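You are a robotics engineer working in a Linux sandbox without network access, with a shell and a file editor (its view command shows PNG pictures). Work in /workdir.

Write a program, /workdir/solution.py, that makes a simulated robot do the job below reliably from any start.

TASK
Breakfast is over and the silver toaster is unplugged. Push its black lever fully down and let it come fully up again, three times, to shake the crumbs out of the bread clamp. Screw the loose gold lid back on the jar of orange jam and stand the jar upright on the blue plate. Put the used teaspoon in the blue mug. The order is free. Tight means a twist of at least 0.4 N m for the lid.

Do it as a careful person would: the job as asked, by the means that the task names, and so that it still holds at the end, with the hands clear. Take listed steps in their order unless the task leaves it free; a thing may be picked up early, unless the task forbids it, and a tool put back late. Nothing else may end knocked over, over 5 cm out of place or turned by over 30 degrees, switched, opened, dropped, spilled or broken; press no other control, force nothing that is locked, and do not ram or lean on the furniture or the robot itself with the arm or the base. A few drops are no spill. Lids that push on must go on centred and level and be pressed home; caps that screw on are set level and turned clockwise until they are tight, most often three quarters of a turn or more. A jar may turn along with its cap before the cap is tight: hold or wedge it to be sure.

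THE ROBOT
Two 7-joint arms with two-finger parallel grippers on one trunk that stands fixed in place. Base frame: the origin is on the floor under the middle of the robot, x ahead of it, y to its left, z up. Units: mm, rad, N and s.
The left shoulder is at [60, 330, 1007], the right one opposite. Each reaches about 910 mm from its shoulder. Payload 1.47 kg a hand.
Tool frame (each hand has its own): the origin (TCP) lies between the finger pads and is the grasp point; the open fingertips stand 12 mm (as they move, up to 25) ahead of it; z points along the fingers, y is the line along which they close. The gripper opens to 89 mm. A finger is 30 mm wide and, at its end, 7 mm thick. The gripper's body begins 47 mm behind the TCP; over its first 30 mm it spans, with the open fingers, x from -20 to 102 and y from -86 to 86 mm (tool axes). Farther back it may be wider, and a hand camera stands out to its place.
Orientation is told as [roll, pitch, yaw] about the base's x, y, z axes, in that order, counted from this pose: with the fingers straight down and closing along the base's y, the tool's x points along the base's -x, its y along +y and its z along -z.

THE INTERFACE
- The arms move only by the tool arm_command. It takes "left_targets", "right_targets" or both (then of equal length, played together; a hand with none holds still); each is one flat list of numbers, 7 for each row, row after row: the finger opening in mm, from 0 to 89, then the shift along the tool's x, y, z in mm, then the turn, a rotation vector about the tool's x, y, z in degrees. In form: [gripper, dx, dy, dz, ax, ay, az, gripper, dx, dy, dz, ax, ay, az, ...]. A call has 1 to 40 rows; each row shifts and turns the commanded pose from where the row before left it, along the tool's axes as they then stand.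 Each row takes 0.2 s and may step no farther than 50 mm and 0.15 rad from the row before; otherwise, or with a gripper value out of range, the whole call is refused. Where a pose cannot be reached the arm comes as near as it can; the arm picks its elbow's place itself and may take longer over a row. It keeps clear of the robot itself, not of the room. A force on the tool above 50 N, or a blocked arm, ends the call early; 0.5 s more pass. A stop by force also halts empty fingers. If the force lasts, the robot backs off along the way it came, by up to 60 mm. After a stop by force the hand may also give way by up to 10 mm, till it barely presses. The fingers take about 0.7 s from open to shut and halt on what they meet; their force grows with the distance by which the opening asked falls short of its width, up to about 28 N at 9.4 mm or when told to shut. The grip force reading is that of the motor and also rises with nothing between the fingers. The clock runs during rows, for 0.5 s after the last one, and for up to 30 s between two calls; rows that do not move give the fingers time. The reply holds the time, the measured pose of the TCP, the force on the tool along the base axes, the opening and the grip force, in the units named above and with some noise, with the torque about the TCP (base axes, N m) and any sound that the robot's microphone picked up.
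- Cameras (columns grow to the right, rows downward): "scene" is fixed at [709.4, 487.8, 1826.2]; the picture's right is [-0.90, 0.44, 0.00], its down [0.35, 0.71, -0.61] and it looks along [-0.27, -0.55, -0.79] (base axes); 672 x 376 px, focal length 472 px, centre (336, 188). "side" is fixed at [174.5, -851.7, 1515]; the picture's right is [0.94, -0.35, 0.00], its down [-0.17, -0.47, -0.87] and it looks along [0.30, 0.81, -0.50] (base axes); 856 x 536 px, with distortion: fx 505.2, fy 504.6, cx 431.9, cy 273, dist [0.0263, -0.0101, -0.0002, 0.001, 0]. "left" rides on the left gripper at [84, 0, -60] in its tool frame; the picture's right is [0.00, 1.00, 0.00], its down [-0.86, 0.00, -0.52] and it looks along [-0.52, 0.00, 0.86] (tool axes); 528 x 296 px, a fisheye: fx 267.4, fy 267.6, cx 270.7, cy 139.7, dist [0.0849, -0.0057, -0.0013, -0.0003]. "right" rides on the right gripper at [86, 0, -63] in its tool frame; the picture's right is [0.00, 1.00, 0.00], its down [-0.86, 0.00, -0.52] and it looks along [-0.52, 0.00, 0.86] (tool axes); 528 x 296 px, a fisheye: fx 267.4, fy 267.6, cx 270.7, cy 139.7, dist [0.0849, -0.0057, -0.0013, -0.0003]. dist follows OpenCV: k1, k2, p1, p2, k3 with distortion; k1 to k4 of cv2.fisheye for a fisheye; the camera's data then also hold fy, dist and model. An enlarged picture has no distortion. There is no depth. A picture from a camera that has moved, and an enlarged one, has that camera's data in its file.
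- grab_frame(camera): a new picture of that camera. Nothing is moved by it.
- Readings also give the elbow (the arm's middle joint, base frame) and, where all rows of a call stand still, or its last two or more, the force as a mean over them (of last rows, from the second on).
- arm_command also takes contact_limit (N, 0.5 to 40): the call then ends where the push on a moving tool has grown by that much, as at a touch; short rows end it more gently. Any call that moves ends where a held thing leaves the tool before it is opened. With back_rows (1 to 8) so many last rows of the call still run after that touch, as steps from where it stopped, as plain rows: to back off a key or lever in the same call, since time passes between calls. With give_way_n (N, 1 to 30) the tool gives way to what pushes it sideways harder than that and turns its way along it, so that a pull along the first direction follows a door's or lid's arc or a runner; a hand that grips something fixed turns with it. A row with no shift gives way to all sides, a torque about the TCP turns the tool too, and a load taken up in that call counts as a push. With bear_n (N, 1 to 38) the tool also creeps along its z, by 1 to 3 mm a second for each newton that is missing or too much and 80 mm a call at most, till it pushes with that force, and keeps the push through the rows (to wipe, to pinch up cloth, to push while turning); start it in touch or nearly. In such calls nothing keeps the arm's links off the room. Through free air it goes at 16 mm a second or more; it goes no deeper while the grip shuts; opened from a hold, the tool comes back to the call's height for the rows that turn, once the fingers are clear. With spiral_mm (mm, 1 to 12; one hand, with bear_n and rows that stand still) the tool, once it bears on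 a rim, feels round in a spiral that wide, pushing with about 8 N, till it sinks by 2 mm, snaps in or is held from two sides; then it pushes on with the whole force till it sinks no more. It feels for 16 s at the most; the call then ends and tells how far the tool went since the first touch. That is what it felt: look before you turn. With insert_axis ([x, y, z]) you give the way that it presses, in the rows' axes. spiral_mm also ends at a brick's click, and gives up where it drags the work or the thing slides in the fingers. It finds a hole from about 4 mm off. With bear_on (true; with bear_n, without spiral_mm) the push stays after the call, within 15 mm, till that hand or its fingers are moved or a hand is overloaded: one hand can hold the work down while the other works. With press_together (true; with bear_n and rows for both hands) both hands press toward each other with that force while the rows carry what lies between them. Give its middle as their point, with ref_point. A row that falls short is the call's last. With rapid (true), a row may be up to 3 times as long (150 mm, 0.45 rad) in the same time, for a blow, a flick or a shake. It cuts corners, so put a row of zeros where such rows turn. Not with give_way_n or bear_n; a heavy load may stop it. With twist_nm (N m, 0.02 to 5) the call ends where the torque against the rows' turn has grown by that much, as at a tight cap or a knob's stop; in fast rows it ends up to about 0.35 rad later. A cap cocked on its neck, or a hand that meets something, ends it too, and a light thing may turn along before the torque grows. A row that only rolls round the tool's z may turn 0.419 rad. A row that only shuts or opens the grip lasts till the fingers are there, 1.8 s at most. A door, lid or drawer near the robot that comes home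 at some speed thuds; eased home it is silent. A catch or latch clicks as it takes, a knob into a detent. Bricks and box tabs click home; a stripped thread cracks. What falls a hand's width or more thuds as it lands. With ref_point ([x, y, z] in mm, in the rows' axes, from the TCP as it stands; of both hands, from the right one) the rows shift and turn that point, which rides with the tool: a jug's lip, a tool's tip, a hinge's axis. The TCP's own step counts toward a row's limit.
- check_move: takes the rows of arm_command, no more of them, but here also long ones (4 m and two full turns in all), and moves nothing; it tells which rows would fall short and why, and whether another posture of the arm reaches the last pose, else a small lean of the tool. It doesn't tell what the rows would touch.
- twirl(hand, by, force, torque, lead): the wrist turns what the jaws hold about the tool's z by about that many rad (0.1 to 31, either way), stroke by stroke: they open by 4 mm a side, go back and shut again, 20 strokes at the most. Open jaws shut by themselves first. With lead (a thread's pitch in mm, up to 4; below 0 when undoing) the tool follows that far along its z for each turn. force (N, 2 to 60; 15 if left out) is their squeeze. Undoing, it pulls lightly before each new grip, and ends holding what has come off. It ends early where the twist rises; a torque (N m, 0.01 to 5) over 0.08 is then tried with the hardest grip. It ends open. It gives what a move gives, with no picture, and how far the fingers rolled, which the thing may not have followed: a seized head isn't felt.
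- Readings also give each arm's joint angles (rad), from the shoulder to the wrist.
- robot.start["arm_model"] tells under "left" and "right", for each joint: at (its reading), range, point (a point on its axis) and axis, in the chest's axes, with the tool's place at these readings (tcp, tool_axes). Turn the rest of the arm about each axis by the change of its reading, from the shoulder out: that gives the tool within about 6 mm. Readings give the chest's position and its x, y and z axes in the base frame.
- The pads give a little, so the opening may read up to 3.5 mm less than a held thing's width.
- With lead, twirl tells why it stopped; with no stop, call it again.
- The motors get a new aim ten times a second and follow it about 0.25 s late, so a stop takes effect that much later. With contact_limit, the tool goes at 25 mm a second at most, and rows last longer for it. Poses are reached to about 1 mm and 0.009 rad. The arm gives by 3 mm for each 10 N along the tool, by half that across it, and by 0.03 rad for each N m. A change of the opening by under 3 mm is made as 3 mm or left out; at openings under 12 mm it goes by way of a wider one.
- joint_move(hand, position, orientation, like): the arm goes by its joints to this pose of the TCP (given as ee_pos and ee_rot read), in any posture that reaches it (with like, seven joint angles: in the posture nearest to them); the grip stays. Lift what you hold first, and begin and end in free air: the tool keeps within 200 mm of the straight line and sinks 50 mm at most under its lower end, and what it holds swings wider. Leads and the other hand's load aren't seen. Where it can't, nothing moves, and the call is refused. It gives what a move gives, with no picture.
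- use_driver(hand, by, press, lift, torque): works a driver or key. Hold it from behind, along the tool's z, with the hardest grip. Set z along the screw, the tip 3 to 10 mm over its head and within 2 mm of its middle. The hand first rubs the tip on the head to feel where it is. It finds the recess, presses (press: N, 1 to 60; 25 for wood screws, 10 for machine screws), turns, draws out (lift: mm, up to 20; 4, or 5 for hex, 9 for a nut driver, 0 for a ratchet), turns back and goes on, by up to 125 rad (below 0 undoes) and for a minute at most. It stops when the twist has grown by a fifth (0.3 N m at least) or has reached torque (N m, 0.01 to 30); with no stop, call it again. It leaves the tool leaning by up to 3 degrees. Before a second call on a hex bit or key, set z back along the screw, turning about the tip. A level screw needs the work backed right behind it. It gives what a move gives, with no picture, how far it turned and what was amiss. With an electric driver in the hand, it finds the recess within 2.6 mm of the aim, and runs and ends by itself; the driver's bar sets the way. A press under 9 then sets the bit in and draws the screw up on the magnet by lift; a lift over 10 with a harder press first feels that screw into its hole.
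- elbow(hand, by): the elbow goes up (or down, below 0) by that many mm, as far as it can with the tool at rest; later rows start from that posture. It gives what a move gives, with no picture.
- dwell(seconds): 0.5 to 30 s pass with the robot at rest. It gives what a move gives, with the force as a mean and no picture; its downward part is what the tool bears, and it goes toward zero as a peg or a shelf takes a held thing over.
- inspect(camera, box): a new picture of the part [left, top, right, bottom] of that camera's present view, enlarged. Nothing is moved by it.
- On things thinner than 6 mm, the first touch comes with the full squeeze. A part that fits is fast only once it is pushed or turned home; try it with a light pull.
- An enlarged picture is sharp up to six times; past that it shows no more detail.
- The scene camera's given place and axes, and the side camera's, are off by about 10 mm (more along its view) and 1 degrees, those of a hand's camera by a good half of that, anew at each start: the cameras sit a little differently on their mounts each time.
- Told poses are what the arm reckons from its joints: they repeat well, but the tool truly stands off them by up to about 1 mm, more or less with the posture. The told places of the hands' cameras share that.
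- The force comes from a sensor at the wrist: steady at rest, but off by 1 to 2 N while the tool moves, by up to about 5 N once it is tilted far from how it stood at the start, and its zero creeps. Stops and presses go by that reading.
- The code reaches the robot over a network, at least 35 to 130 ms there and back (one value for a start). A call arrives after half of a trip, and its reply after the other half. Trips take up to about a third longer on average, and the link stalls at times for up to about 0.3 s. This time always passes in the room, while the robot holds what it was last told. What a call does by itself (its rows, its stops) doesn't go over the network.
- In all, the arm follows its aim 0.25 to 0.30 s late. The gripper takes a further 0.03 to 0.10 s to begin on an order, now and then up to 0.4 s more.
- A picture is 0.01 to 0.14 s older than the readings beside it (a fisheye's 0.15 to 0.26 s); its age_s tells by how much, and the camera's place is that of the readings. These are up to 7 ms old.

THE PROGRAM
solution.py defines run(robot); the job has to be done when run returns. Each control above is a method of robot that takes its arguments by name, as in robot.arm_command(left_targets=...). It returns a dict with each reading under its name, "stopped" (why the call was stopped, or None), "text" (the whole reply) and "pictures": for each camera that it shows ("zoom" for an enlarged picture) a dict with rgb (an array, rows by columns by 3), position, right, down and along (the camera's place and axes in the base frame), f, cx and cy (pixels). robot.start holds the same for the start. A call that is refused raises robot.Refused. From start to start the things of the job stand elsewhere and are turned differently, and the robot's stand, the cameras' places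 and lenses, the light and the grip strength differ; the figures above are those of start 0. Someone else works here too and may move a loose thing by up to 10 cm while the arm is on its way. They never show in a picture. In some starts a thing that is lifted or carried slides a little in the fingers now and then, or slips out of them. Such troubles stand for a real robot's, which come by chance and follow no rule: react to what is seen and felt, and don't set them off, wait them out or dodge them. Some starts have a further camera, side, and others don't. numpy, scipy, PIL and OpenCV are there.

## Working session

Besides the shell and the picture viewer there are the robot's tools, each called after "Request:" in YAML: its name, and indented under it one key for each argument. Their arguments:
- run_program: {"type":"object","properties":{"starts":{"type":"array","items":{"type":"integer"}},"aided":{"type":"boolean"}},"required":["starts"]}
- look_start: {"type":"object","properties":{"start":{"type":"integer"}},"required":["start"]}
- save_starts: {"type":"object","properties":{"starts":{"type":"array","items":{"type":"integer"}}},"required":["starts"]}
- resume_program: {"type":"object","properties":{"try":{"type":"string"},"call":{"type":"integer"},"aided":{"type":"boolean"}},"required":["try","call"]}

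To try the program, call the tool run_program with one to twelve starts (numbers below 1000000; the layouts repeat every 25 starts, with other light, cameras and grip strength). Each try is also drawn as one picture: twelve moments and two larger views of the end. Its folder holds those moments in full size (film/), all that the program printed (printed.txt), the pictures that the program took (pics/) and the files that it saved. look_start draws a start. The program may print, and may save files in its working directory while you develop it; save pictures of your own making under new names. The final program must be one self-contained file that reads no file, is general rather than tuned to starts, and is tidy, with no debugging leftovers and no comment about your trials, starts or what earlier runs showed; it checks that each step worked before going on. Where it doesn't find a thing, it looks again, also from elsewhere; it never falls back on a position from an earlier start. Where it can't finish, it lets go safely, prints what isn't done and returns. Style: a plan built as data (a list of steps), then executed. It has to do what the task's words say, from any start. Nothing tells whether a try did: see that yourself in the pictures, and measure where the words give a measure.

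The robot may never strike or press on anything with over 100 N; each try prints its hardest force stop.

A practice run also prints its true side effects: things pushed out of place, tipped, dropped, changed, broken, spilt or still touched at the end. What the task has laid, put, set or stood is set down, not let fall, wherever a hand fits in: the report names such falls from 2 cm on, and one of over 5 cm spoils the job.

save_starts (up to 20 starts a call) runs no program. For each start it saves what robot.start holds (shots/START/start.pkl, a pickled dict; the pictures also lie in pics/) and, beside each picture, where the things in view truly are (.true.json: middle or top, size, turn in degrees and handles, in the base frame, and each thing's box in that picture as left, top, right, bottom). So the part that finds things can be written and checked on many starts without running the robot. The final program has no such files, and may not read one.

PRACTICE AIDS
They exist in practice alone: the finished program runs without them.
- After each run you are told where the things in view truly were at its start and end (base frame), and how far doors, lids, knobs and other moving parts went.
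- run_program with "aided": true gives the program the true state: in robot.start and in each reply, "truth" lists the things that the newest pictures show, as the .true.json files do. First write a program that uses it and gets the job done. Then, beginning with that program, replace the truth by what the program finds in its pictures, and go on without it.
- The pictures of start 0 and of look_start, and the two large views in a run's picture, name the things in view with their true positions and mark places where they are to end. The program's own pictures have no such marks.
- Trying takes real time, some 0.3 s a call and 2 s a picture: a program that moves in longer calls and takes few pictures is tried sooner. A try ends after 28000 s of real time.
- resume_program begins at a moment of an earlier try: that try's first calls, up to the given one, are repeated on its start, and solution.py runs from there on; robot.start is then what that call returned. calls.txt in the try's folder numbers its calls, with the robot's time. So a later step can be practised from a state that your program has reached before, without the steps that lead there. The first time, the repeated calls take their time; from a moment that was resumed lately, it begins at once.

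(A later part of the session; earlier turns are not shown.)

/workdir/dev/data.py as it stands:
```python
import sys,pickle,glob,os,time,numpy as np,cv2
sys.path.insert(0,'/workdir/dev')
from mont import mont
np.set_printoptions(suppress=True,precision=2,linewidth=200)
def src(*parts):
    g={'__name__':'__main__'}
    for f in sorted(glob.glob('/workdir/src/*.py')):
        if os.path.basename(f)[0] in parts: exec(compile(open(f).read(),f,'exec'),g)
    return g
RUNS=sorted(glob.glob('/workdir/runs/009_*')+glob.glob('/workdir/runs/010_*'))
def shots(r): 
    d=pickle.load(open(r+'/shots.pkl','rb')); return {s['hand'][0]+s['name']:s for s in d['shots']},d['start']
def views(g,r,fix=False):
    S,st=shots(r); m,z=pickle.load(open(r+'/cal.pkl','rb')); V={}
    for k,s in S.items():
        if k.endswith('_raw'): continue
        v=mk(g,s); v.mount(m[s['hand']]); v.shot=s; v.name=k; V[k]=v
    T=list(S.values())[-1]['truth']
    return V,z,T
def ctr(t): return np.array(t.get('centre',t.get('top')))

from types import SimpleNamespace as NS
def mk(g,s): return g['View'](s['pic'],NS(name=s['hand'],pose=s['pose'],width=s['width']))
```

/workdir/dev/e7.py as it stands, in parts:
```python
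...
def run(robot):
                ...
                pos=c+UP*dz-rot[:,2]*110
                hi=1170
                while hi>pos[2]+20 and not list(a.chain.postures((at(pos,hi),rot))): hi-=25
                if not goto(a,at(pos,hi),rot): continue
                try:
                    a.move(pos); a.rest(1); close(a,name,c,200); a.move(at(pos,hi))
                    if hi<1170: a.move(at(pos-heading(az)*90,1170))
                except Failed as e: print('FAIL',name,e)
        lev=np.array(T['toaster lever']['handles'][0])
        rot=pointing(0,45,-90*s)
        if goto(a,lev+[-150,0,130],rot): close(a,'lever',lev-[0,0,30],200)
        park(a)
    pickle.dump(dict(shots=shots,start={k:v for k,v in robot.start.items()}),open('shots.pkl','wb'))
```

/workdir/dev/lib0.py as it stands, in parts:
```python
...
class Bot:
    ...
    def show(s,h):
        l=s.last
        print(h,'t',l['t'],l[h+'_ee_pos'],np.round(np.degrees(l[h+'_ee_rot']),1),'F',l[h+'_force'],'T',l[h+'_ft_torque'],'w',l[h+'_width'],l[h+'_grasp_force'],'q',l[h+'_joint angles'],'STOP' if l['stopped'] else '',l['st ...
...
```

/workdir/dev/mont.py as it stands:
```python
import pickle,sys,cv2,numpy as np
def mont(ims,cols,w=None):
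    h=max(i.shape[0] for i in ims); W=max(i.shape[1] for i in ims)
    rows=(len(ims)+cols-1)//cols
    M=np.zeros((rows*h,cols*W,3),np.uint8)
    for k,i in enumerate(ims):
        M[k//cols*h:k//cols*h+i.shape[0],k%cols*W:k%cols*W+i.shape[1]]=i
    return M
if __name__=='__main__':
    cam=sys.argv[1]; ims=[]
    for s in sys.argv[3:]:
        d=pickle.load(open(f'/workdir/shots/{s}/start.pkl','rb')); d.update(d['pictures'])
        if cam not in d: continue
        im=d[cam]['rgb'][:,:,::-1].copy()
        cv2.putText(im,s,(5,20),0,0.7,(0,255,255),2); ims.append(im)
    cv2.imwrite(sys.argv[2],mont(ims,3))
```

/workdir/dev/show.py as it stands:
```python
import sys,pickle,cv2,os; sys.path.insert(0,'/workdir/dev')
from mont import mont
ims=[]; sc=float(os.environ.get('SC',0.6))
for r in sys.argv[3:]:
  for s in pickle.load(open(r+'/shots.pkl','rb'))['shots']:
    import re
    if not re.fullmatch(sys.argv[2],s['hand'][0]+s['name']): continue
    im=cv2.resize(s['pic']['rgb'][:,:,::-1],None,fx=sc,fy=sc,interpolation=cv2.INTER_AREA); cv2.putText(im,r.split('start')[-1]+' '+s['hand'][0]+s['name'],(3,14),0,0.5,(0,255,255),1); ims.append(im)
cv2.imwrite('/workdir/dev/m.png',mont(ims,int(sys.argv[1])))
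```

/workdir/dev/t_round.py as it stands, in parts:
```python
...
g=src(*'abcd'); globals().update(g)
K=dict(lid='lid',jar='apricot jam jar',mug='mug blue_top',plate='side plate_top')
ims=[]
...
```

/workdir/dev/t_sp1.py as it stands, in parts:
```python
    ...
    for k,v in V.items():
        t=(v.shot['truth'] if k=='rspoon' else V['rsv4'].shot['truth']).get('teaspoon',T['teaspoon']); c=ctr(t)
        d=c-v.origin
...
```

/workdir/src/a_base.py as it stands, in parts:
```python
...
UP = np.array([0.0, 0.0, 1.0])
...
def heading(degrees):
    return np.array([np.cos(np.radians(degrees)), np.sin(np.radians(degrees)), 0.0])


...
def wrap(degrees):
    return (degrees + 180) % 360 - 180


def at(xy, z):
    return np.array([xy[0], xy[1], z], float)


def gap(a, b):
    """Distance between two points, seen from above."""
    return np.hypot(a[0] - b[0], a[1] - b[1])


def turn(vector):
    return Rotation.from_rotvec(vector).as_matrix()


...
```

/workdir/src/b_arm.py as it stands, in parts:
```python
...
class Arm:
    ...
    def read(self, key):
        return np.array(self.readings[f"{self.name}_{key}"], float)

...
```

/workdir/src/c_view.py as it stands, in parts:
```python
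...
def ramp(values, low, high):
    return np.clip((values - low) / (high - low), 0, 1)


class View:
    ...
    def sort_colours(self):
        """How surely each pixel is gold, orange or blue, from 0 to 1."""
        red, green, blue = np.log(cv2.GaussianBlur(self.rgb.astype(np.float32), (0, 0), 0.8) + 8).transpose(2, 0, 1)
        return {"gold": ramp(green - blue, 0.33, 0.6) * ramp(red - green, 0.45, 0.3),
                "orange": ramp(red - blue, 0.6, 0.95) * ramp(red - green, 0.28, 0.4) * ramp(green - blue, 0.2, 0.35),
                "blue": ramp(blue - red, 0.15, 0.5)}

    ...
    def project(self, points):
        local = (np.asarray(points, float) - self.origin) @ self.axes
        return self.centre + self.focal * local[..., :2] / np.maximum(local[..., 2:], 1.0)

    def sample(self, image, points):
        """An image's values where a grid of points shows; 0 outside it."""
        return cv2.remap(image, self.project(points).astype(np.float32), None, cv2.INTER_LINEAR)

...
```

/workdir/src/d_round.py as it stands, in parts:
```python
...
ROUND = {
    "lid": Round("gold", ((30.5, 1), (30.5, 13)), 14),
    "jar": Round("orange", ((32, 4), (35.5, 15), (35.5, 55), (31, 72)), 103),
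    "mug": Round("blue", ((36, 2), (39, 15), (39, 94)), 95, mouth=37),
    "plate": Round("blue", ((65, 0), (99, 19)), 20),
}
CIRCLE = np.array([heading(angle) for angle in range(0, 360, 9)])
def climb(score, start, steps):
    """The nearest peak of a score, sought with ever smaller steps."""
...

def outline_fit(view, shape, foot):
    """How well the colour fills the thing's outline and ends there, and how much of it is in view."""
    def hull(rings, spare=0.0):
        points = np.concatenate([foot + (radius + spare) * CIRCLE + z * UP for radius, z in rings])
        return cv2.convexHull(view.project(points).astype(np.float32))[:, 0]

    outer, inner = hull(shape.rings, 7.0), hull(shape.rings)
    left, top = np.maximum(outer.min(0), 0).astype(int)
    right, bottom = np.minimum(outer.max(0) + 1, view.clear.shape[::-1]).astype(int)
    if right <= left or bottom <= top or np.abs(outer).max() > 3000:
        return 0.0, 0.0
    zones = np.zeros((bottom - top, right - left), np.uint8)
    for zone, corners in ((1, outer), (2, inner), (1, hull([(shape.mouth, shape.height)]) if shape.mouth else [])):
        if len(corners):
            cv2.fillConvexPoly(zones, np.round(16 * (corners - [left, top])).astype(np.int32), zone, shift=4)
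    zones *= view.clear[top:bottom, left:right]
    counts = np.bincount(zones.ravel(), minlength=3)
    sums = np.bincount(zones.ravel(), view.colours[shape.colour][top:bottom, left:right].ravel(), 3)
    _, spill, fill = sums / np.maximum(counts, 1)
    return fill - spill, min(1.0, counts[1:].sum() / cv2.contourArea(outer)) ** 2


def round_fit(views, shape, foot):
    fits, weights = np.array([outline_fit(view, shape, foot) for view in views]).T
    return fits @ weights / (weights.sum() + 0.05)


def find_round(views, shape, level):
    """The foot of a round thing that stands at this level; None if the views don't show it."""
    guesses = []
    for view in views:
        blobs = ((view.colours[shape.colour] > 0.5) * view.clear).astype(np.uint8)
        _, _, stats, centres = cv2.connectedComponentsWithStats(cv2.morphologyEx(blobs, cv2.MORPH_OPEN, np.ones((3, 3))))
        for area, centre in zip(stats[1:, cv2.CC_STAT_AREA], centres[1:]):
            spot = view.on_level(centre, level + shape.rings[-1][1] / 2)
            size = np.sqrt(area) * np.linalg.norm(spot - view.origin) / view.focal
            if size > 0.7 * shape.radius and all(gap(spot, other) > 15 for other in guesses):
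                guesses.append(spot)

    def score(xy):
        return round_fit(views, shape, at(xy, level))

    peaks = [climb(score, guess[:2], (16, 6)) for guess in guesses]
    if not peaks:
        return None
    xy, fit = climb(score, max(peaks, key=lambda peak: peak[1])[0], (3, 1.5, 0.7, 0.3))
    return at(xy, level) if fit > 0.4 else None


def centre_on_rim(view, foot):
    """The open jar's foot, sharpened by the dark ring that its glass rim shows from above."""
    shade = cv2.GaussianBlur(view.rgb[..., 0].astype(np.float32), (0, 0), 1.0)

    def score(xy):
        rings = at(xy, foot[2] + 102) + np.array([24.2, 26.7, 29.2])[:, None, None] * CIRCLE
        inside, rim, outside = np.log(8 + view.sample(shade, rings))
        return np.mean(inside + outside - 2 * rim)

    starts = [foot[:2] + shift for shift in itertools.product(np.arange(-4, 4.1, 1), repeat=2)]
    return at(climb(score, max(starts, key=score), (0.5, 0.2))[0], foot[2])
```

```bash
cd /workdir; python - <<'E'
s=open('src/c_view.py').read()
s=s.replace('''"""How surely each pixel is gold, orange or blue, from 0 to 1."""''','''"""How surely each pixel is gold, orange or blue (0 to 1); how cool and how light it is."""''')
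s=s.replace('''"blue": ramp(blue - red, 0.15, 0.5)}''','''"blue": ramp(blue - red, 0.15, 0.5), "cool": np.minimum(green - red, 0.1), "light": green}''')
open('src/c_view.py','w').write(s)
s=open('src/d_round.py').read()
old=s[s.index("    def score(xy):\n        return round_fit"):s.index("def centre_on_rim")]
new='''    def score(xy):
        return round_fit(views, shape, at(xy, level))

    around = np.array(list(itertools.product((-1, -0.5, 0, 0.5, 1), repeat=2))) * shape.radius * 0.8
    peaks = [climb(score, max(guess[:2] + around, key=score), (12, 5)) for guess in guesses]
    if not peaks:
        return None
    xy, fit = climb(score, max(peaks, key=lambda peak: peak[1])[0], (3, 1.5, 0.7, 0.3))
    return at(xy, level) if fit > 0.4 else None


def find_handle(views, foot):
    """The bearing of the mug's handle."""
    def score(angle):
        loop = np.array([[foot + reach * heading(angle) + z * UP
                          for reach, z in ((52, 82), (66, 75), (72, 58), (66, 38), (52, 26))]])
        return sum(view.sample(view.colours["blue"], loop).sum() for view in views)

    return max(range(0, 360, 6), key=score)


'''
s=s.replace(old,new).replace("gap(spot, other) > 15","gap(spot, other) > 0.6 * shape.radius")
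open('src/d_round.py','w').write(s)
E
cat > src/e_spoon.py <<'E'

# ---------------------------------------------------------------- finding the teaspoon

def spoon_probes():
    """Points just inside and just outside the spoon's outline: (inside or outside, flank, place, xyz).

    x runs from the spoon's middle toward its bowl. The first 16 places are on the handle.
    """
    along = np.linspace(-65, 18, 16)
    half, height = np.interp(along, (-60, 18), (4.5, 2.5)), np.interp(along, (-70, -30, 18), (2, 5, 12))
    arc = np.radians(np.linspace(0, 125, 8))
    probes = []
    for handle_y, bowl_x, bowl_y, end_x in ((0.4 * half, 19, 11.5, -67), (half + 2.5, 26.5, 18, -74)):
        flank = np.r_[np.c_[along, handle_y, height],
                      np.c_[48 + bowl_x * np.cos(arc), bowl_y * np.sin(arc), np.full(8, 10)],
                      [[end_x, 1, 2], [end_x, 2.5, 2]]]
        probes.append([flank, flank * [1, -1, 1]])
    return np.array(probes)


SPOON_PROBES = spoon_probes()


def spoon_fits(views, places, level):
    """For each place (x, y, bearing of the bowl): how clearly a steel-grey spoon lies there."""
    places = np.atleast_2d(places)
    turns = turn(np.radians(places[:, 2:]) * UP)
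    feet = np.c_[places[:, :2], np.full(len(places), level)]
    points = SPOON_PROBES.reshape(-1, 3) @ turns.transpose(0, 2, 1) + feet[:, None]
    total, weight = 0.0, 0.3
    for view in views:
        inside, outside = view.sample(view.colours["cool"], points).reshape(len(places), 2, 2, -1).swapaxes(0, 1)
        contrast = np.tanh((inside - outside) / 0.1)
        contrast = np.maximum(0.5 * contrast.mean(1) + 0.5 * contrast.min(1), -0.3)
        fit = np.sqrt(np.maximum(contrast[:, :16].mean(1), 0) * np.maximum(contrast[:, 16:].mean(1), 0))
        sight = view.origin - feet
        seen = view.sample(view.clear, points).mean(1) ** 4 * (sight[:, 2] > 0.7 * np.linalg.norm(sight, axis=1))
        total, weight = total + seen * fit, weight + seen
    return total / weight


def find_spoon(views, level):
    """The middle of the spoon on the counter and the bearing of its bowl; None if it isn't seen."""
    bowls = []
    for view in views:
        grid = top_grid(view, level + 10, 3.0)
        cool = view.sample(view.colours["cool"], grid)
        blob = ndimage.gaussian_filter(cool, 2.5) - ndimage.gaussian_filter(cool, 7)
        blob *= view.sample(view.clear, grid)
        peaks = (blob == ndimage.maximum_filter(blob, 7)) & (blob > 0.025)
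        bowls += list(grid[peaks][np.argsort(-blob[peaks])[:40], :2])
    angles = np.arange(0, 360, 4.0)
    back = -48 * np.array([heading(angle)[:2] for angle in angles])
    guesses = []
    for bowl in bowls:
        places = np.c_[bowl + back, angles]
        fits = spoon_fits(views, places, level)
        guesses.append((fits.max(), places[fits.argmax()]))
    guesses.sort(key=lambda guess: -guess[0])
    peaks = [climb(lambda place: spoon_fits(views, place, level)[0], place, (4, 2, 1, 0.4))
             for _, place in guesses[:6]]
    place, fit = max(peaks, key=lambda peak: peak[1], default=(None, 0))
    print('   spoon',[(p.round(),round(f,2)) for p,f in peaks if gap(p,place)>30][:2],round(fit,2),len(bowls))
    return (at(place, level), place[2]) if fit > 0.35 else None
E
cat >> src/c_view.py <<'E'


def top_grid(view, z, step):
    """A level grid of points over what the view shows from steeply above."""
    reach = view.origin[2] - z
    offsets = np.arange(-reach, reach, step)
    return at(view.origin, z) + np.stack(np.meshgrid(offsets, offsets, [0.0], indexing="ij"), -1)[:, :, 0]
E
cat > dev/t_sp2.py <<'E'
from data import *
g=src(*'abcde'); globals().update(g)
for r in RUNS:
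    V,z,T=views(g,r); sv=[v for k,v in V.items() if k[1:3]=='sv']; t0=time.time()
    def rep(p,t): 
        if p is None: return None
        d=p[0]-ctr(t); return np.array([d@heading(t['yaw']),d@heading(t['yaw']+90),wrap(p[1]-t['yaw'])]).round(1)
    a=rep(find_spoon(sv,z),V['rsv4'].shot['truth']['teaspoon']); t1=time.time()-t0
    b=rep(find_spoon([V['rspoon']],z),V['rspoon'].shot['truth']['teaspoon']) if 'rspoon' in V else '-'
    m=find_round(sv,ROUND['mug'],z); m2=find_round([V['rmug']],ROUND['mug'],z) if 'rmug' in V else m
    print(r[-7:],a,b,round(t1,1),'mug',(m-ctr(T['mug blue_top']))[:2],(m2-ctr(T['mug blue_top']))[:2],wrap(find_handle(sv,m)-T['mug blue_top']['yaw']),wrap(find_handle([V.get('rmug',sv[0])],m)-T['mug blue_top']['yaw']))
E
python dev/t_sp2.py | sed 's/np.float64//g;s/array//g'
```

```text
   spoon [] 0.74 370
_start3 [0.6 2.  0.4] - 2.2 mug [-1.52  0.82] [-1.62 -1.97] -4.0 2.0
   spoon [(([433., 584., 191.]), (0.38)), (([406., 507., 244.]), (0.22))] 0.67 387
   spoon [] 0.65 3
_start0 [-2.7 -1.5  0. ] [-1.3 -0.9  0.4] 2.3 mug [-2.14  1.24] [-2.28  0.66] 0.0 0.0
   spoon [] 0.71 382
   spoon [(([478., -61., 348.]), (0.1)), (([478., -77.,  39.]), (0.07))] 0.35 3
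_start1 [ 0.6 -0.   0. ] [-14.7   1.2   1.4] 2.2 mug [ 0.93 -0.47] [-0.37 -1.1 ] -90.0 -6.0
   spoon [] 0.77 369
   spoon [(([ 464., -342.,   93.]), (0.12))] 0.3 2
_start2 [ 0.8 -1.4  0. ] None 2.1 mug [0.2  0.36] [-0.62 -0.56] 1.0 -5.0
   spoon [] 0.78 357
   spoon [(([ 532., -229.,  254.]), (0.06))] 0.7 3
start29 [-1.4 -0.8 -0.2] [-1.9 -0.1 -0.4] 2.1 mug [0.02 0.11] [ 0.54 -1.86] -1.0 -1.0
   spoon [] 0.73 382
   spoon [(([340., -32., 264.]), (0.18)), (([363., -67.,  64.]), (0.14))] 0.47 6
start30 [ 0.9 -0.2 -0.4] [-14.7   1.2  -2.6] 2.2 mug [-1.28  0.37] [-1.73 -0.31] 2.0 2.0
   spoon [] 0.71 379
   spoon [(([ 351., -231.,  295.]), (0.16)), (([ 375., -272.,  257.]), (0.07))] 0.29 4
start31 [-1.4 -2.3  0.6] None 2.1 mug [ 1.2  -1.64] [ 1.25 -1.48] -3.0 -3.0
   spoon [] 0.77 377
   spoon [(([ 476., -350.,  116.]), (0.1)), (([ 406., -290.,  246.]), (0.13))] 0.7 7
start32 [-2.4 -1.2  0. ] [ 0.4 -1.1  0.4] 2.2 mug [ 1.17 -0.39] [ 0.55 -0.24] -1.0 -1.0
   spoon [(([ 839., -149.,  358.]), (0.26))] 0.66 371
start33 [-1.  -0.1  0.4] - 2.2 mug [-0.18  0.76] [-0.69 -0.33] 0.0 0.0
   spoon [] 0.77 372
   spoon [(([ 360., -123.,  188.]), (0.07)), (([ 427., -158.,  194.]), (0.05))] 0.28 4
start34 [-1.1  1.2  0. ] None 2.1 mug [-0.4   0.93] [-0.88 -1.05] -4.0 -4.0
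   spoon [] 0.65 380
start35 [-2.7 -0.1 -0.6] - 2.1 mug [ 1.17 -1.22] [ 0.56 -0.24] 0.0 -6.0
   spoon [] 0.79 377
   spoon [(([ 563., -148.,   60.]), (0.05)), (([ 668., -181.,    0.]), (0.0))] 0.68 4
start36 [-1.3  0.5  0.4] [-1.2  0.3 -0.6] 2.2 mug [-0.63  0.08] [-1.35 -0.06] -5.0 -5.0
   spoon [] 0.74 367
   spoon [(([ 489., -167.,  104.]), (0.14)), (([ 470., -232.,  280.]), (0.05))] 0.7 4
start37 [-0.7 -0.5  0.4] [-2.  -0.7  0. ] 2.3 mug [-0.11 -0.55] [-0.25 -1.61] 0.0 0.0
```

```bash
cd /workdir; python - <<'E'
s=open('src/d_round.py').read()
s=s.replace('''def outline_fit(view, shape, foot):
    """How well the colour fills the thing's outline and ends there, and how much of it is in view."""
    def hull(rings, spare=0.0):
        points = np.concatenate([foot + (radius + spare) * CIRCLE + z * UP for radius, z in rings])
        return cv2.convexHull(view.project(points).astype(np.float32))[:, 0]

    outer, inner = hull(shape.rings, 7.0), hull(shape.rings)
''','''def outline(view, foot, rings, spare=0.0):
    points = np.concatenate([foot + (radius + spare) * CIRCLE + z * UP for radius, z in rings])
    return cv2.convexHull(view.project(points).astype(np.float32))[:, 0]


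def outline_fit(view, shape, foot):
    """How well the colour fills the thing's outline and ends there, and how much of it is in view."""
    outer, inner = outline(view, foot, shape.rings, 7.0), outline(view, foot, shape.rings)
    mouth = outline(view, foot, [(shape.mouth, shape.height)]) if shape.mouth else []
''').replace("(1, hull([(shape.mouth, shape.height)]) if shape.mouth else [])","(1, mouth)")
old=s[s.index("def find_handle"):s.index("def centre_on_rim")]
s=s.replace(old,'''def find_handle(views, foot):
    """The bearing of the mug's handle: the blue that stands out from its body."""
    angles = np.arange(0, 360, 6)
    loops = np.array([[foot + reach * heading(angle) + z * UP
                       for reach, z in ((52, 82), (66, 75), (72, 58), (66, 38), (52, 26))] for angle in angles])
    votes = np.zeros(len(angles))
    for view in views:
        body = np.clip(outline(view, foot, ROUND["mug"].rings, 3.0), -3000, 3000).astype(np.int32)
        votes += view.sample(cv2.fillConvexPoly(view.colours["blue"].copy(), body, 0), loops).sum(1)
    return angles[np.argmax(votes)]


''')
open('src/d_round.py','w').write(s)
s=open('src/e_spoon.py').read()
s=s.replace('''        cool = view.sample(view.colours["cool"], grid)
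        blob = ndimage.gaussian_filter(cool, 2.5) - ndimage.gaussian_filter(cool, 7)
        blob *= view.sample(view.clear, grid)
''','''        cool = view.colours["cool"] - np.median(view.colours["cool"])
        cool = view.sample(np.minimum(cool, 0.15) * view.clear, grid)
        blob = ndimage.gaussian_filter(cool, 3) - ndimage.gaussian_filter(cool, 8)
''').replace("fit > 0.35","fit > 0.45").replace("(4, 2, 1, 0.4)","(6, 3, 1.5, 0.5)")
open('src/e_spoon.py','w').write(s)
E
python dev/t_sp2.py | sed 's/np.float64//g;s/array//g'
```

```text
   spoon [] 0.74 347
_start3 [0.2 2.  0.5] - 2.2 mug [-1.52  0.82] [-1.62 -1.97] -4.0 2.0
   spoon [(([433., 584., 192.]), (0.38)), (([534., 613.,  20.]), (0.25))] 0.67 374
   spoon [(([ 421., -364.,  284.]), (0.13)), (([ 365., -386.,   90.]), (0.13))] 0.27 5
_start0 [-2.7 -1.4  0. ] None 2.3 mug [-2.14  1.24] [-2.28  0.66] 0.0 0.0
   spoon [] 0.7 363
   spoon [(([478., -61., 348.]), (0.1)), (([476., -79.,  40.]), (0.04))] 0.36 3
_start1 [0.6 0.1 0. ] None 2.1 mug [ 0.93 -0.47] [-0.37 -1.1 ] 0.0 -6.0
   spoon [] 0.77 347
   spoon [(([ 431., -338.,   52.]), (0.09))] 0.3 2
_start2 [ 0.7 -1.3  0. ] None 2.0 mug [0.2  0.36] [-0.62 -0.56] 1.0 -5.0
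   spoon [] 0.78 350
   spoon [(([ 462., -275.,    4.]), (0.14)), (([ 467., -277.,  200.]), (0.02))] 0.7 3
start29 [-0.6 -0.6  0.5] [-0.2 -0.2  0. ] 2.0 mug [0.02 0.11] [ 0.54 -1.86] -1.0 -1.0
   spoon [(([431., 635., 193.]), (0.4))] 0.73 366
   spoon [(([381., -22., 187.]), (0.13)), (([339., -31., 264.]), (0.18))] 0.68 6
start30 [ 0.9 -0.3 -0.5] [-0.6  0.7 -0.5] 2.2 mug [-1.28  0.37] [-1.73 -0.31] 2.0 -4.0
   spoon [] 0.71 358
   spoon [(([ 368., -220.,  272.]), (0.22)), (([ 381., -225.,  144.]), (0.11))] 0.3 4
start31 [-1.3 -2.2  0.5] None 2.1 mug [ 1.2  -1.64] [ 1.25 -1.48] 3.0 3.0
   spoon [(([ 838., -150.,  356.]), (0.26))] 0.77 355
   spoon [(([ 476., -351.,  116.]), (0.1)), (([ 406., -290.,  246.]), (0.13))] 0.7 6
start32 [-2.1 -1.2  0. ] [-0.  -1.2  0.5] 2.0 mug [ 1.17 -0.39] [ 0.55 -0.24] -1.0 -1.0
   spoon [(([433., 583., 199.]), (0.41)), (([ 838., -149.,  358.]), (0.26))] 0.66 347
start33 [-0.8 -0.1  0.5] - 2.1 mug [-0.18  0.76] [-0.69 -0.33] 0.0 0.0
   spoon [(([426., 680., 196.]), (0.34))] 0.77 345
   spoon [(([ 358., -202.,  155.]), (0.11)), (([ 444., -195.,    0.]), (0.0))] 0.27 6
start34 [-0.9  1.2  0. ] None 2.1 mug [-0.4   0.93] [-0.88 -1.05] 2.0 -4.0
   spoon [] 0.65 357
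start35 [-2.7 -0.3 -0.5] - 2.0 mug [ 1.17 -1.22] [ 0.56 -0.24] 0.0 -6.0
   spoon [] 0.79 353
   spoon [(([ 563., -147.,   60.]), (0.05)), (([ 675., -153.,  330.]), (0.05))] 0.68 4
start36 [-1.5  0.5  0.5] [-1.2  0.3 -0.5] 2.1 mug [-0.63  0.08] [-1.35 -0.06] -5.0 -5.0
   spoon [] 0.74 353
   spoon [(([ 469., -240.,  296.]), (0.17)), (([ 489., -167.,  103.]), (0.14))] 0.7 4
start37 [-1.2 -0.6  0.5] [-1.6 -0.8  0. ] 2.1 mug [-0.11 -0.55] [-0.25 -1.61] 0.0 0.0
```

```bash
cd /workdir; sed -i 's/reach = view.origin\[2\] - z$/reach = 1.6 * (view.origin[2] - z)/' src/c_view.py; sed -i 's/sight\[:, 2\] > 0.7 \*/sight[:, 2] > 0.6 */' src/e_spoon.py; python dev/t_sp2.py | sed 's/np.float64//g;s/array//g' | cut -c1-90;  SC=0.58 python dev/show.py 6 '(rspoon|llever)' runs/010_*
```

```text
   spoon [] 0.74 365
_start3 [0.6 1.9 0.5] - 2.3 mug [-1.52  0.82] [-1.62 -1.97] -4.0 2.0
   spoon [(([438., 582., 198.]), (0.37)), (([534., 613.,  20.]), (0.25))] 0.67 394
   spoon [(([ 395., -492.,  143.]), (0.06)), (([ 355., -367.,  274.]), (0.05))] 0.66 6
_start0 [-2.9 -1.8 -0.5] [-2.5 -1.  -0.5] 2.4 mug [-2.14  1.24] [-2.28  0.66] 0.0 0.0
   spoon [] 0.68 385
   spoon [(([478., -61., 347.]), (0.09)), (([ 572., -162.,  300.]), (0.11))] 0.69 6
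_start1 [ 0.3 -0.3  0. ] [1.4 1.  0. ] 2.4 mug [ 0.93 -0.47] [-0.37 -1.1 ] 0.0 -6.0
   spoon [] 0.77 378
   spoon [(([ 411., -216.,  108.]), (0.11)), (([ 424., -329.,   42.]), (0.07))] 0.67 4
_start2 [ 0.8 -1.4  0. ] [-1.1 -1.5 -1. ] 2.5 mug [0.2  0.36] [-0.62 -0.56] 1.0 -5.0
   spoon [] 0.78 377
   spoon [(([ 422., -200.,   69.]), (0.14)), (([ 382., -222.,  178.]), (0.07))] 0.7 6
start29 [-1.4 -0.8  0. ] [-1.8 -0.3 -0.5] 2.5 mug [0.02 0.11] [ 0.54 -1.86] -1.0 -1.0
   spoon [] 0.72 385
   spoon [(([343., -17., 104.]), (0.13)), (([404.,  31., 116.]), (0.1))] 0.68 10
start30 [ 1.1 -0.3  0. ] [-1.1  0.8 -0.5] 2.5 mug [-1.28  0.37] [-1.73 -0.31] 2.0 -4.0
   spoon [] 0.71 386
   spoon [(([ 361., -141.,  244.]), (0.12)), (([ 368., -220.,  272.]), (0.22))] 0.69 8
start31 [-1.3 -2.3  0.5] [ 0.8 -1.6  2. ] 2.5 mug [ 1.2  -1.64] [ 1.25 -1.48] 3.0 3.0
   spoon [(([429., 581., 196.]), (0.34)), (([384., 571., 200.]), (0.36))] 0.77 369
   spoon [(([ 388., -264.,   90.]), (0.15)), (([ 383., -273.,  279.]), (0.22))] 0.7 11
start32 [-2.4 -1.2  0. ] [ 0.7 -1.2  0.5] 2.4 mug [ 1.17 -0.39] [ 0.55 -0.24] -1.0 -1.0
   spoon [(([ 839., -150.,   -2.]), (0.24)), (([643., 646.,  -0.]), (0.24))] 0.66 365
start33 [-1.  -0.1  0.5] - 2.4 mug [-0.18  0.76] [-0.69 -0.33] 0.0 0.0
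   spoon [] 0.77 367
   spoon [(([ 329., -230.,  112.]), (0.09)), (([ 321., -137.,   12.]), (0.04))] 0.7 7
start34 [-1.2  1.2  0. ] [-2.8  1.6  0. ] 2.4 mug [-0.4   0.93] [-0.88 -1.05] 2.0 -4.0
   spoon [] 0.65 377
start35 [-2.5 -0.2 -0.5] - 2.4 mug [ 1.17 -1.22] [ 0.56 -0.24] 0.0 -6.0
   spoon [] 0.79 380
   spoon [(([ 678., -168.,    4.]), (0.16)), (([ 624., -202.,  224.]), (0.09))] 0.68 7
start36 [-1.3  0.4  0. ] [-1.5  0.1 -0.5] 2.5 mug [-0.63  0.08] [-1.35 -0.06] -5.0 -5.0
   spoon [] 0.74 376
   spoon [(([ 451., -238.,   16.]), (0.12)), (([ 398., -141.,  137.]), (0.13))] 0.7 5
start37 [-0.5 -0.6  0.5] [-1.9 -0.4  0. ] 2.5 mug [-0.11 -0.55] [-0.25 -1.61] 0.0 0.0
```

View /workdir/dev/m.png

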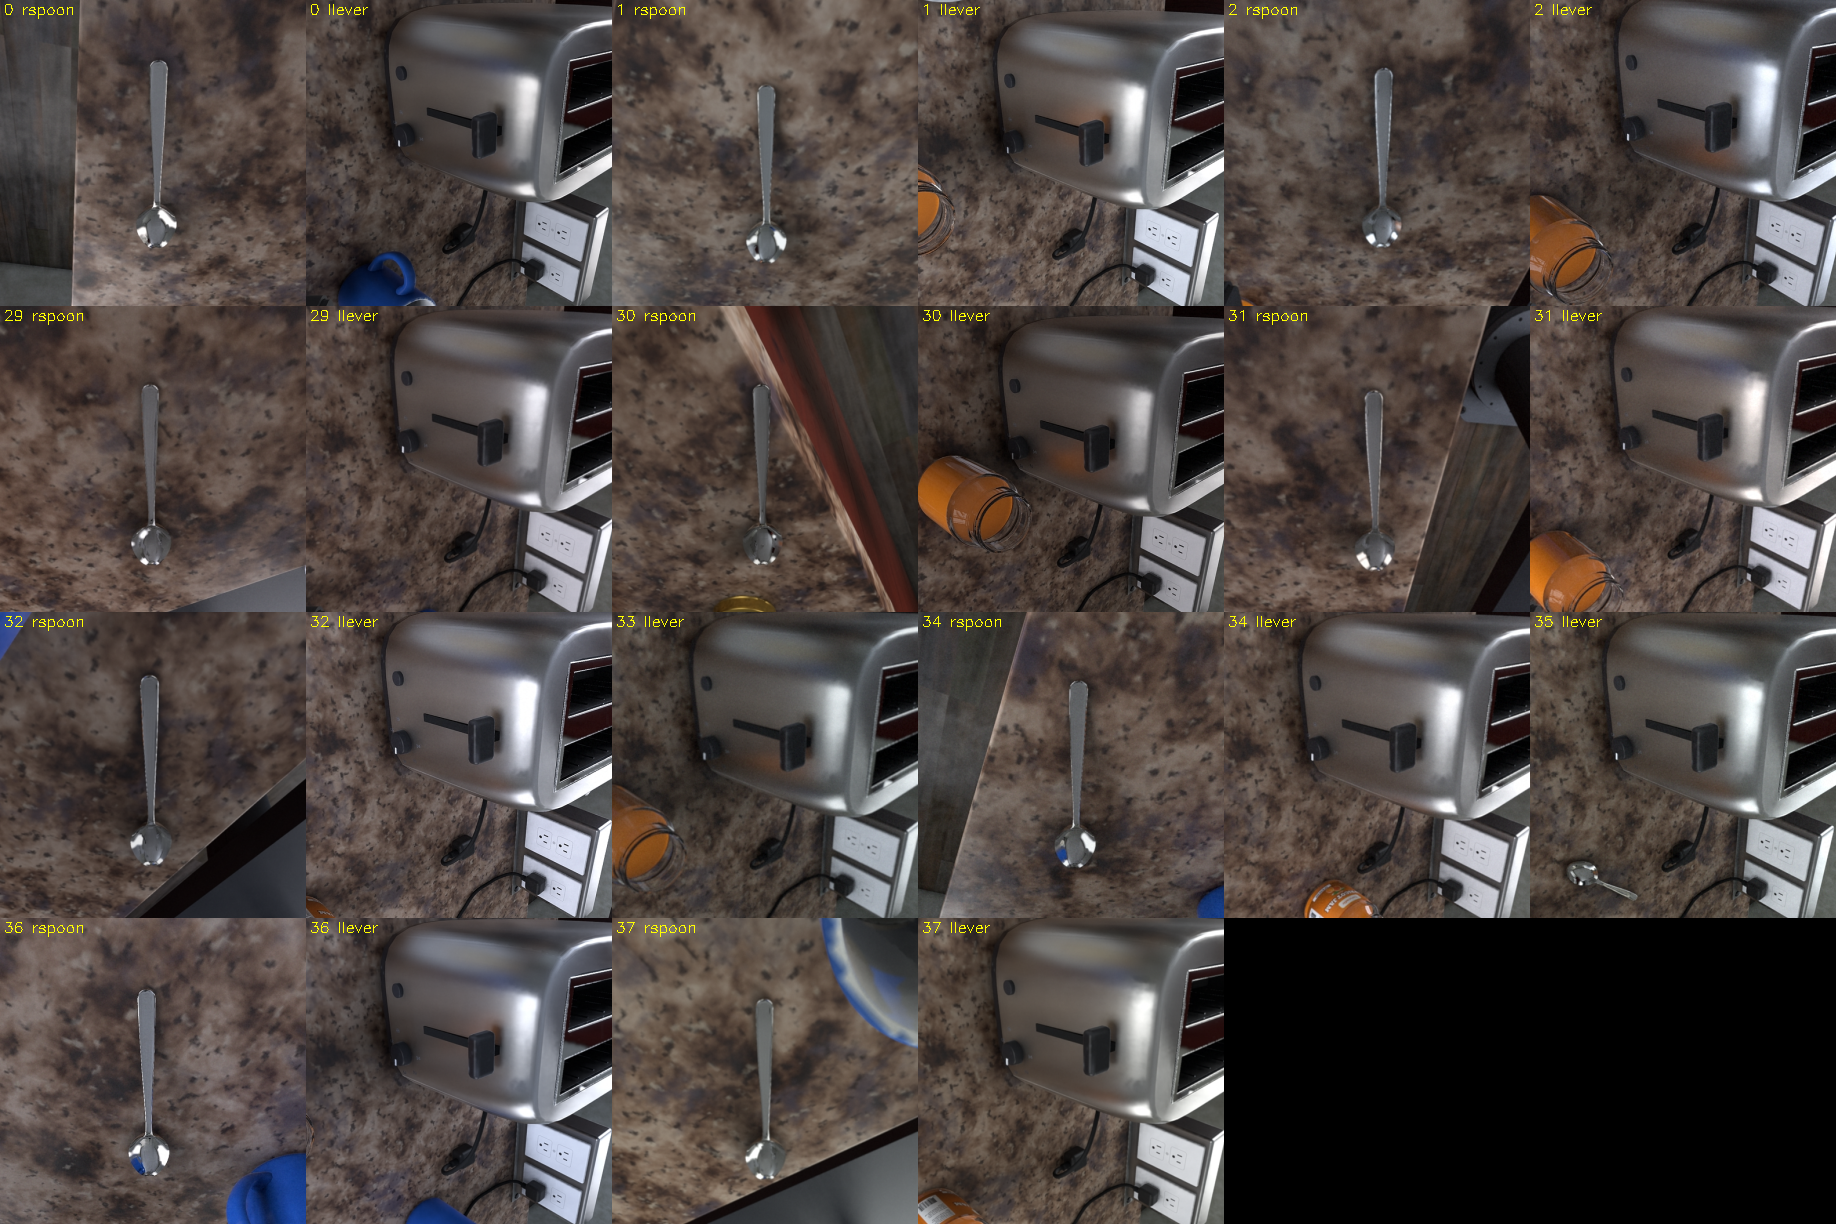

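```bash
cd /workdir; cat > dev/t_lv0.py <<'E'
from data import *
g=src(*'abcde'); globals().update(g)
ims=[]
yy,zz=np.meshgrid(np.arange(50,-50,-0.5),np.arange(190,10,-0.5))
D=[(views(g,r)) for r in RUNS]
for keys in(('lsv0',),('llever',),('rlever',)):
 for dx in(-10,0,10,14,18):
  acc=0;n=0
  for V,z,T in D:
    c=np.array(T['toaster lever']['handles'][0])
    for k in keys:
        if k not in V: continue
        v=V[k]; P=np.stack([yy*0+c[0]+dx,c[1]+yy,z+zz],-1); w=v.sample(v.clear,P)[...,None].astype(float)
        acc=acc+v.sample(v.rgb,P)*w;n=n+w
  im=(acc/np.maximum(n,1)*1.7).clip(0,255).astype('u1')[:,:,::-1].copy()
  for x in range(0,200,20): cv2.line(im,(x,0),(x,6),(0,255,0))
  for z in range(10,190,10): cv2.line(im,(0,(190-z)*2),(8,(190-z)*2),(0,255,0)); cv2.putText(im,str(z),(10,(190-z)*2+3),0,.3,(0,255,255))
  cv2.putText(im,f'{keys[0]} {dx}',(60,350),0,.5,(0,255,0)); ims.append(im)
cv2.imwrite('dev/m.png',mont(ims,8))
E
python dev/t_lv0.py
```

```text
(no output)
```

View /workdir/dev/m.png

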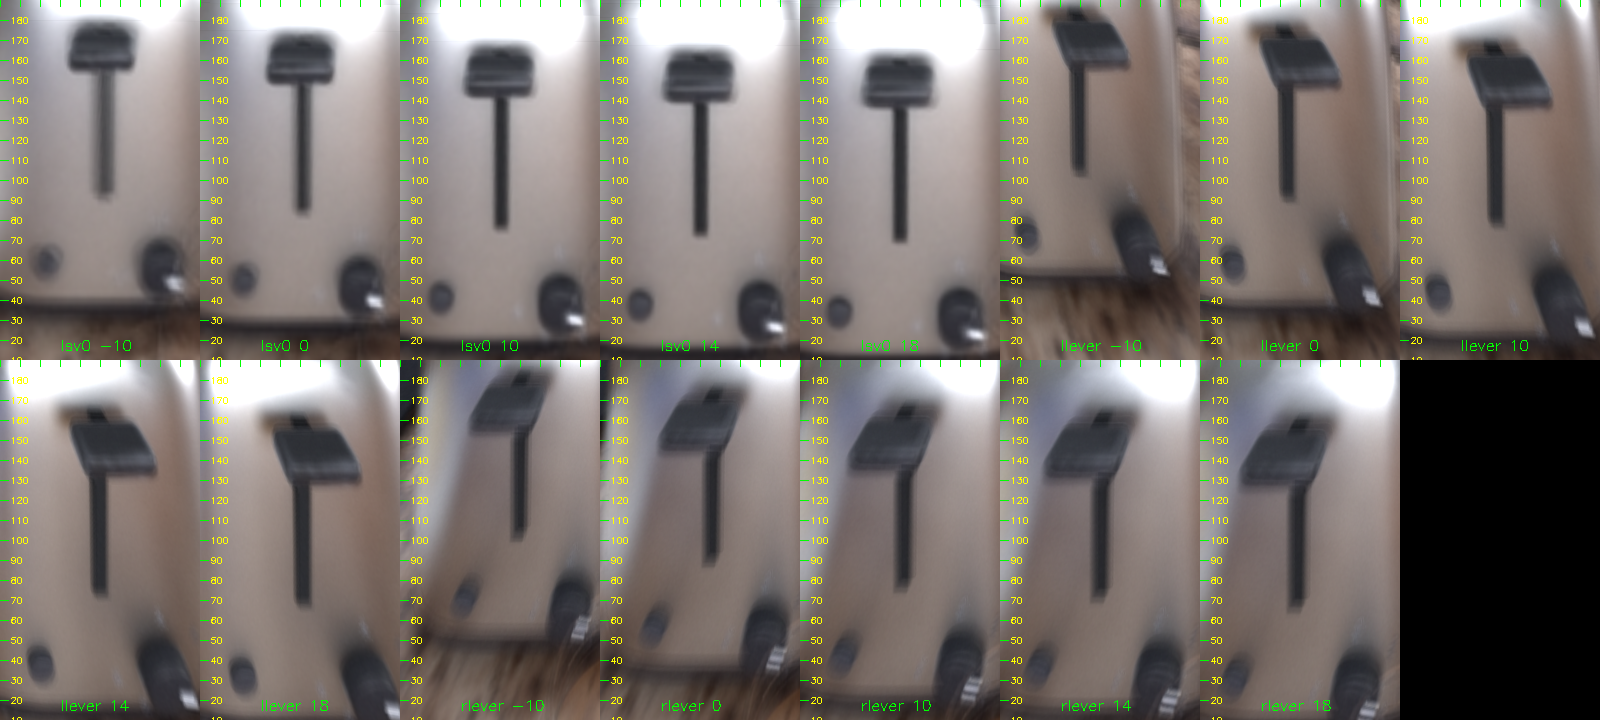

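```bash
cd /workdir; cat > src/e_outline.py <<'E'

# ---------------------------------------------------------------- finding the teaspoon and the lever

class Outline:
    """A thing with two like flanks, known by pairs of points just inside and just outside its outline.

    The pairs are (x, y, z inside, x, y, z outside) along one flank, in two parts that must both show.
    `contrast` is by how much the cue differs inside; `facing` is the side from which it can be seen.
    """

    def __init__(self, parts, cue, contrast, facing):
        flank = np.concatenate(parts).reshape(-1, 2, 3).swapaxes(0, 1)
        self.probes = np.stack([flank, flank * [1, -1, 1]], 1).reshape(-1, 3)
        self.split, self.cue, self.contrast, self.facing = len(parts[0]), cue, contrast, np.array(facing)

    def fits(self, views, places, level):
        """For each place (x, y, bearing): how clearly the views show the thing there, from 0 to 1."""
        places = np.atleast_2d(places)
        turns = turn(np.radians(places[:, 2:]) * UP)
        points = self.probes @ turns.transpose(0, 2, 1) + np.c_[places[:, :2], np.full(len(places), level)][:, None]
        total, weight = 0.0, 0.3
        for view in views:
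            values = view.sample(view.colours[self.cue], points).reshape(len(places), 2, 2, -1)
            steps = np.tanh((values[:, 0] - values[:, 1]) / self.contrast)
            steps = np.maximum((steps.mean(1) + steps.min(1)) / 2, -0.3)
            first, second = (np.maximum(part.mean(1), 0) for part in np.split(steps, [self.split], 1))
            sight = view.origin - points.mean(1)
            squarely = np.sum(sight * (turns @ self.facing), 1) > 0.6 * np.linalg.norm(sight, axis=1)
            seen = squarely * view.sample(view.clear, points).mean(1) ** 4
            total, weight = total + seen * np.sqrt(first * second), weight + seen
        return total / weight


def spoon_outline():
    """x runs from the spoon's middle toward its bowl."""
    along, arc = np.linspace(-65, 18, 16), np.radians(np.linspace(0, 125, 8))
    half, height = np.interp(along, (-60, 18), (4.5, 2.5)), np.interp(along, (-70, -30, 18), (2, 5, 12))
    handle = np.c_[along, 0.4 * half, height, along, half + 2.5, height]
    ends = [[48 + 19 * np.cos(a), 11.5 * np.sin(a), 10, 48 + 26.5 * np.cos(a), 18 * np.sin(a), 10] for a in arc]
    ends += [[-67, y, 2, -74, y, 2] for y in (1, 2.5)]
    return Outline((handle, ends), "cool", 0.1, (0, 0, 1))


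def lever_outline():
    """The raised knob over its slot; x runs from the knob's middle into the toaster."""
    slot = [[14, 1.5, z, 14, 7, z] for z in range(78, 130, 7)] + [[14, y, 77, 14, y, 67] for y in (0, 1.5)]
    knob = [[x, 13, 164, x, 22, 163] for x in (-6, -2, 2)] + [[-8, y, 160, -14, y, 153] for y in (10, 13)]
    return Outline((slot, knob), "light", -0.6, (-1, 0, 0.2))


SPOON, LEVER = spoon_outline(), lever_outline()
LEVER_TOP, LEVER_TRAVEL = 168.0, 76.0


def find_spoon(views, level):
    """The middle of the spoon on the counter and the bearing of its bowl; None if it isn't seen."""
    bowls = []
    for view in views:
        grid = top_grid(view, level + 10, 3.0)
        cool = view.colours["cool"] - np.median(view.colours["cool"])
        cool = view.sample(np.minimum(cool, 0.15) * view.clear, grid)
        blob = ndimage.gaussian_filter(cool, 3) - ndimage.gaussian_filter(cool, 8)
        peaks = (blob == ndimage.maximum_filter(blob, 7)) & (blob > 0.025)
        bowls += list(grid[peaks][np.argsort(-blob[peaks])[:40], :2])
    angles = np.arange(0, 360, 4.0)
    back = -48 * np.array([heading(angle)[:2] for angle in angles])
    guesses = []
    for bowl in bowls:
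        places = np.c_[bowl + back, angles]
        fits = SPOON.fits(views, places, level)
        guesses.append((fits.max(), places[fits.argmax()]))
    guesses.sort(key=lambda guess: -guess[0])
    peaks = [climb(lambda place: SPOON.fits(views, place, level)[0], place, (6, 3, 1.5, 0.5))
             for _, place in guesses[:6]]
    place, fit = max(peaks, key=lambda peak: peak[1], default=(None, 0))
    return (at(place, level), place[2]) if fit > 0.47 else None


def find_lever(views, level, near=(750, 0), reach=(250, 450)):
    """The top of the toaster's raised knob, sought about a place; None if it isn't seen."""
    def score(xy):
        return LEVER.fits(views, [*xy, 0], level)[0]

    across = np.arange(-reach[1], reach[1], 3.0) + near[1]
    rows = np.array([np.c_[np.full(len(across), x), across, np.zeros(len(across))]
                     for x in np.arange(-reach[0], reach[0], 4.0) + near[0]])
    fits = np.concatenate([LEVER.fits(views, row, level) for row in rows])
    xy, fit = climb(score, rows.reshape(-1, 3)[fits.argmax(), :2], (2, 1, 0.4))
    print('   lever',round(fit,2),round(fits[np.linalg.norm(rows.reshape(-1,3)[:,:2]-xy,axis=1)>25].max(),2),end=' ')
    return at(xy, level + LEVER_TOP) if fit > 0.4 else None
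E
rm src/e_spoon.py
cat > dev/t_lv.py <<'E'
from data import *
g=src(*'abcde'); globals().update(g)
for r in RUNS:
    V,z,T=views(g,r); sv=[v for k,v in V.items() if k[1:3]=='sv']; t0=time.time(); c=np.array(T['toaster lever']['handles'][0])
    f=lambda p: None if p is None else (p-c)[:2].round(1)
    print(r[-7:],end=' '); print(f(find_lever(sv,z)),round(time.time()-t0,1),end=' ')
    for k in('llever','rlever'):
        if k in V: print(f(find_lever([V[k]],z,c,(60,60))),end=' ')
    p=find_spoon(sv,z); print((p[0]-ctr(T['teaspoon']))[:2])
E
python dev/t_lv.py
```

```text
_start3    lever 0.59 0.26 [-4. -2.] 1.9    lever 0.52 0.11 [1.6 0. ]    lever 0.51 0.12 [-7.6 -3. ] [-1.76  1.  ]
_start0    lever 0.59 0.25 [-2.4 -1. ] 1.8    lever 0.53 0.1 [-3.4  0.4]    lever 0.5 0.12 [-6.  -0.6] [-2.24  2.52]
_start1    lever 0.53 0.32 [-4.6 -3. ] 1.8    lever 0.54 0.09 [-4.  2.] [ 0.13 -0.54]
_start2    lever 0.74 0.34 [ 4.  -0.6] 1.8    lever 0.53 0.1 [5. 0.]    lever 0.48 0.12 [-3.4 -0.6] [1.41 0.8 ]
start29    lever 0.65 0.26 [3.6 0. ] 1.8    lever 0.52 0.1 [-3.  0.]    lever 0.51 0.15 [-3.6  0. ] [ 1.56 -0.09]
start30    lever 0.57 0.27 [ 1. -1.] 1.8    lever 0.58 0.07 [ 1.  -0.6]    lever 0.49 0.14 [-5.4 -1.6] [0.74 0.83]
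start31    lever 0.61 0.28 [-1.6  0.4] 1.8    lever 0.53 0.14 [0.  0.4] [ 2.36 -1.14]
start32    lever 0.58 0.25 [-0.6 -0.6] 1.9    lever 0.49 0.09 [1.6 3. ]    lever 0.58 0.11 [-0.8 -3.4] [ 2.32 -1.3 ]
start33    lever 0.53 0.24 [-1.4  0. ] 1.9    lever 0.52 0.09 [-2.  1.]    lever 0.53 0.12 [-1.4 -3. ] [0.93 0.48]
start34    lever 0.66 0.26 [-3. -2.] 1.9    lever 0.5 0.09 [-4.  0.]    lever 0.51 0.15 [-6.6  0.4] [0.62 1.59]
start35    lever 0.74 0.39 [ 5.8 -0.6] 1.8    lever 0.53 0.12 [ 0.4 -1. ]    lever 0.55 0.13 [ 0.  -4.6] [ 1.81 -1.79]
start36    lever 0.68 0.23 [-2.  -0.6] 1.8    lever 0.53 0.1 [-2.  1.]    lever 0.56 0.13 [-3.6 -2.6] [-0.21  1.31]
start37    lever 0.62 0.28 [-5.4 -2. ] 1.9    lever 0.53 0.12 [-3.6  3. ] [0.82 0.16]
```

```bash
cd /workdir; cat > dev/t_lv1.py <<'E'
from data import *
g=src(*'abcde'); globals().update(g)
D=[(views(g,r)) for r in RUNS]
def polys(v,c,z,p):
    xf,xb,hy,zb,zt,xs,hs,z0=p
    box=np.array(list(itertools.product((xf,xb),(-hy,hy),(zb,zt)))); slot=np.array([[xs,-hs,z0],[xs,hs,z0],[xs,hs,167],[xs,-hs,167]])
    return [cv2.convexHull(v.project(at(c,z)+q).astype('f4'))[:,0] for q in(box,slot)]
def dark(v,c,z):
    L=v.colours['light']; s=v.sample(L,np.array([[at(c,z)+[14,y,h] for h in range(80,130,5)] for y in(0,-9,9)])); a,b=np.median(s[0]),np.median(s[1:]); return ramp(L,a+.8*(b-a),a+.4*(b-a))*2-1
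items=[(V[k],np.array(T['toaster lever']['handles'][0]),z) for V,z,T in D for k in('lsv0','rsv0','llever','rlever') if k in V]
items=[(v,c,z,dark(v,c,z)) for v,c,z in items if v.sample(v.clear,np.array([[c]]))>0]
def score(p):
    s=0
    for v,c,z,d in items:
        m=np.zeros(d.shape,'u1')
        for q in polys(v,c,z,p): cv2.fillConvexPoly(m,np.round(q*16).astype('i4'),1,shift=4)
        s+=d[m>0].sum()*(np.linalg.norm(c-v.origin)/v.focal)**2
    return s/len(items)
p,s=climb(score,[-10,6,16.5,156,167,14,3.5,72],(2,1,.5)); print(p,s)
ims=[]
for v,c,z,d in items[:24]:
    u=v.project(c-[0,0,35]); h=int(75*v.focal/np.linalg.norm(c-v.origin)); o=(u-h).astype(int); k=260/(2*h)
    im=cv2.warpAffine(v.rgb,np.array([[k,0,-o[0]*k],[0,k,-o[1]*k]]),(260,260),flags=cv2.INTER_CUBIC); im=(im*1.5).clip(0,255).astype('u1')
    for q in polys(v,c,z,p): cv2.polylines(im,[np.round((q-o)*k).astype('i4')],True,(0,255,0))
    ims.append(im[:,:,::-1])
cv2.imwrite('dev/m.png',mont(ims,6))
E
python dev/t_lv1.py
```

```text
[ -9.  14.  14. 155. 162.  14.   3.  73.] 745.8587035962722
```

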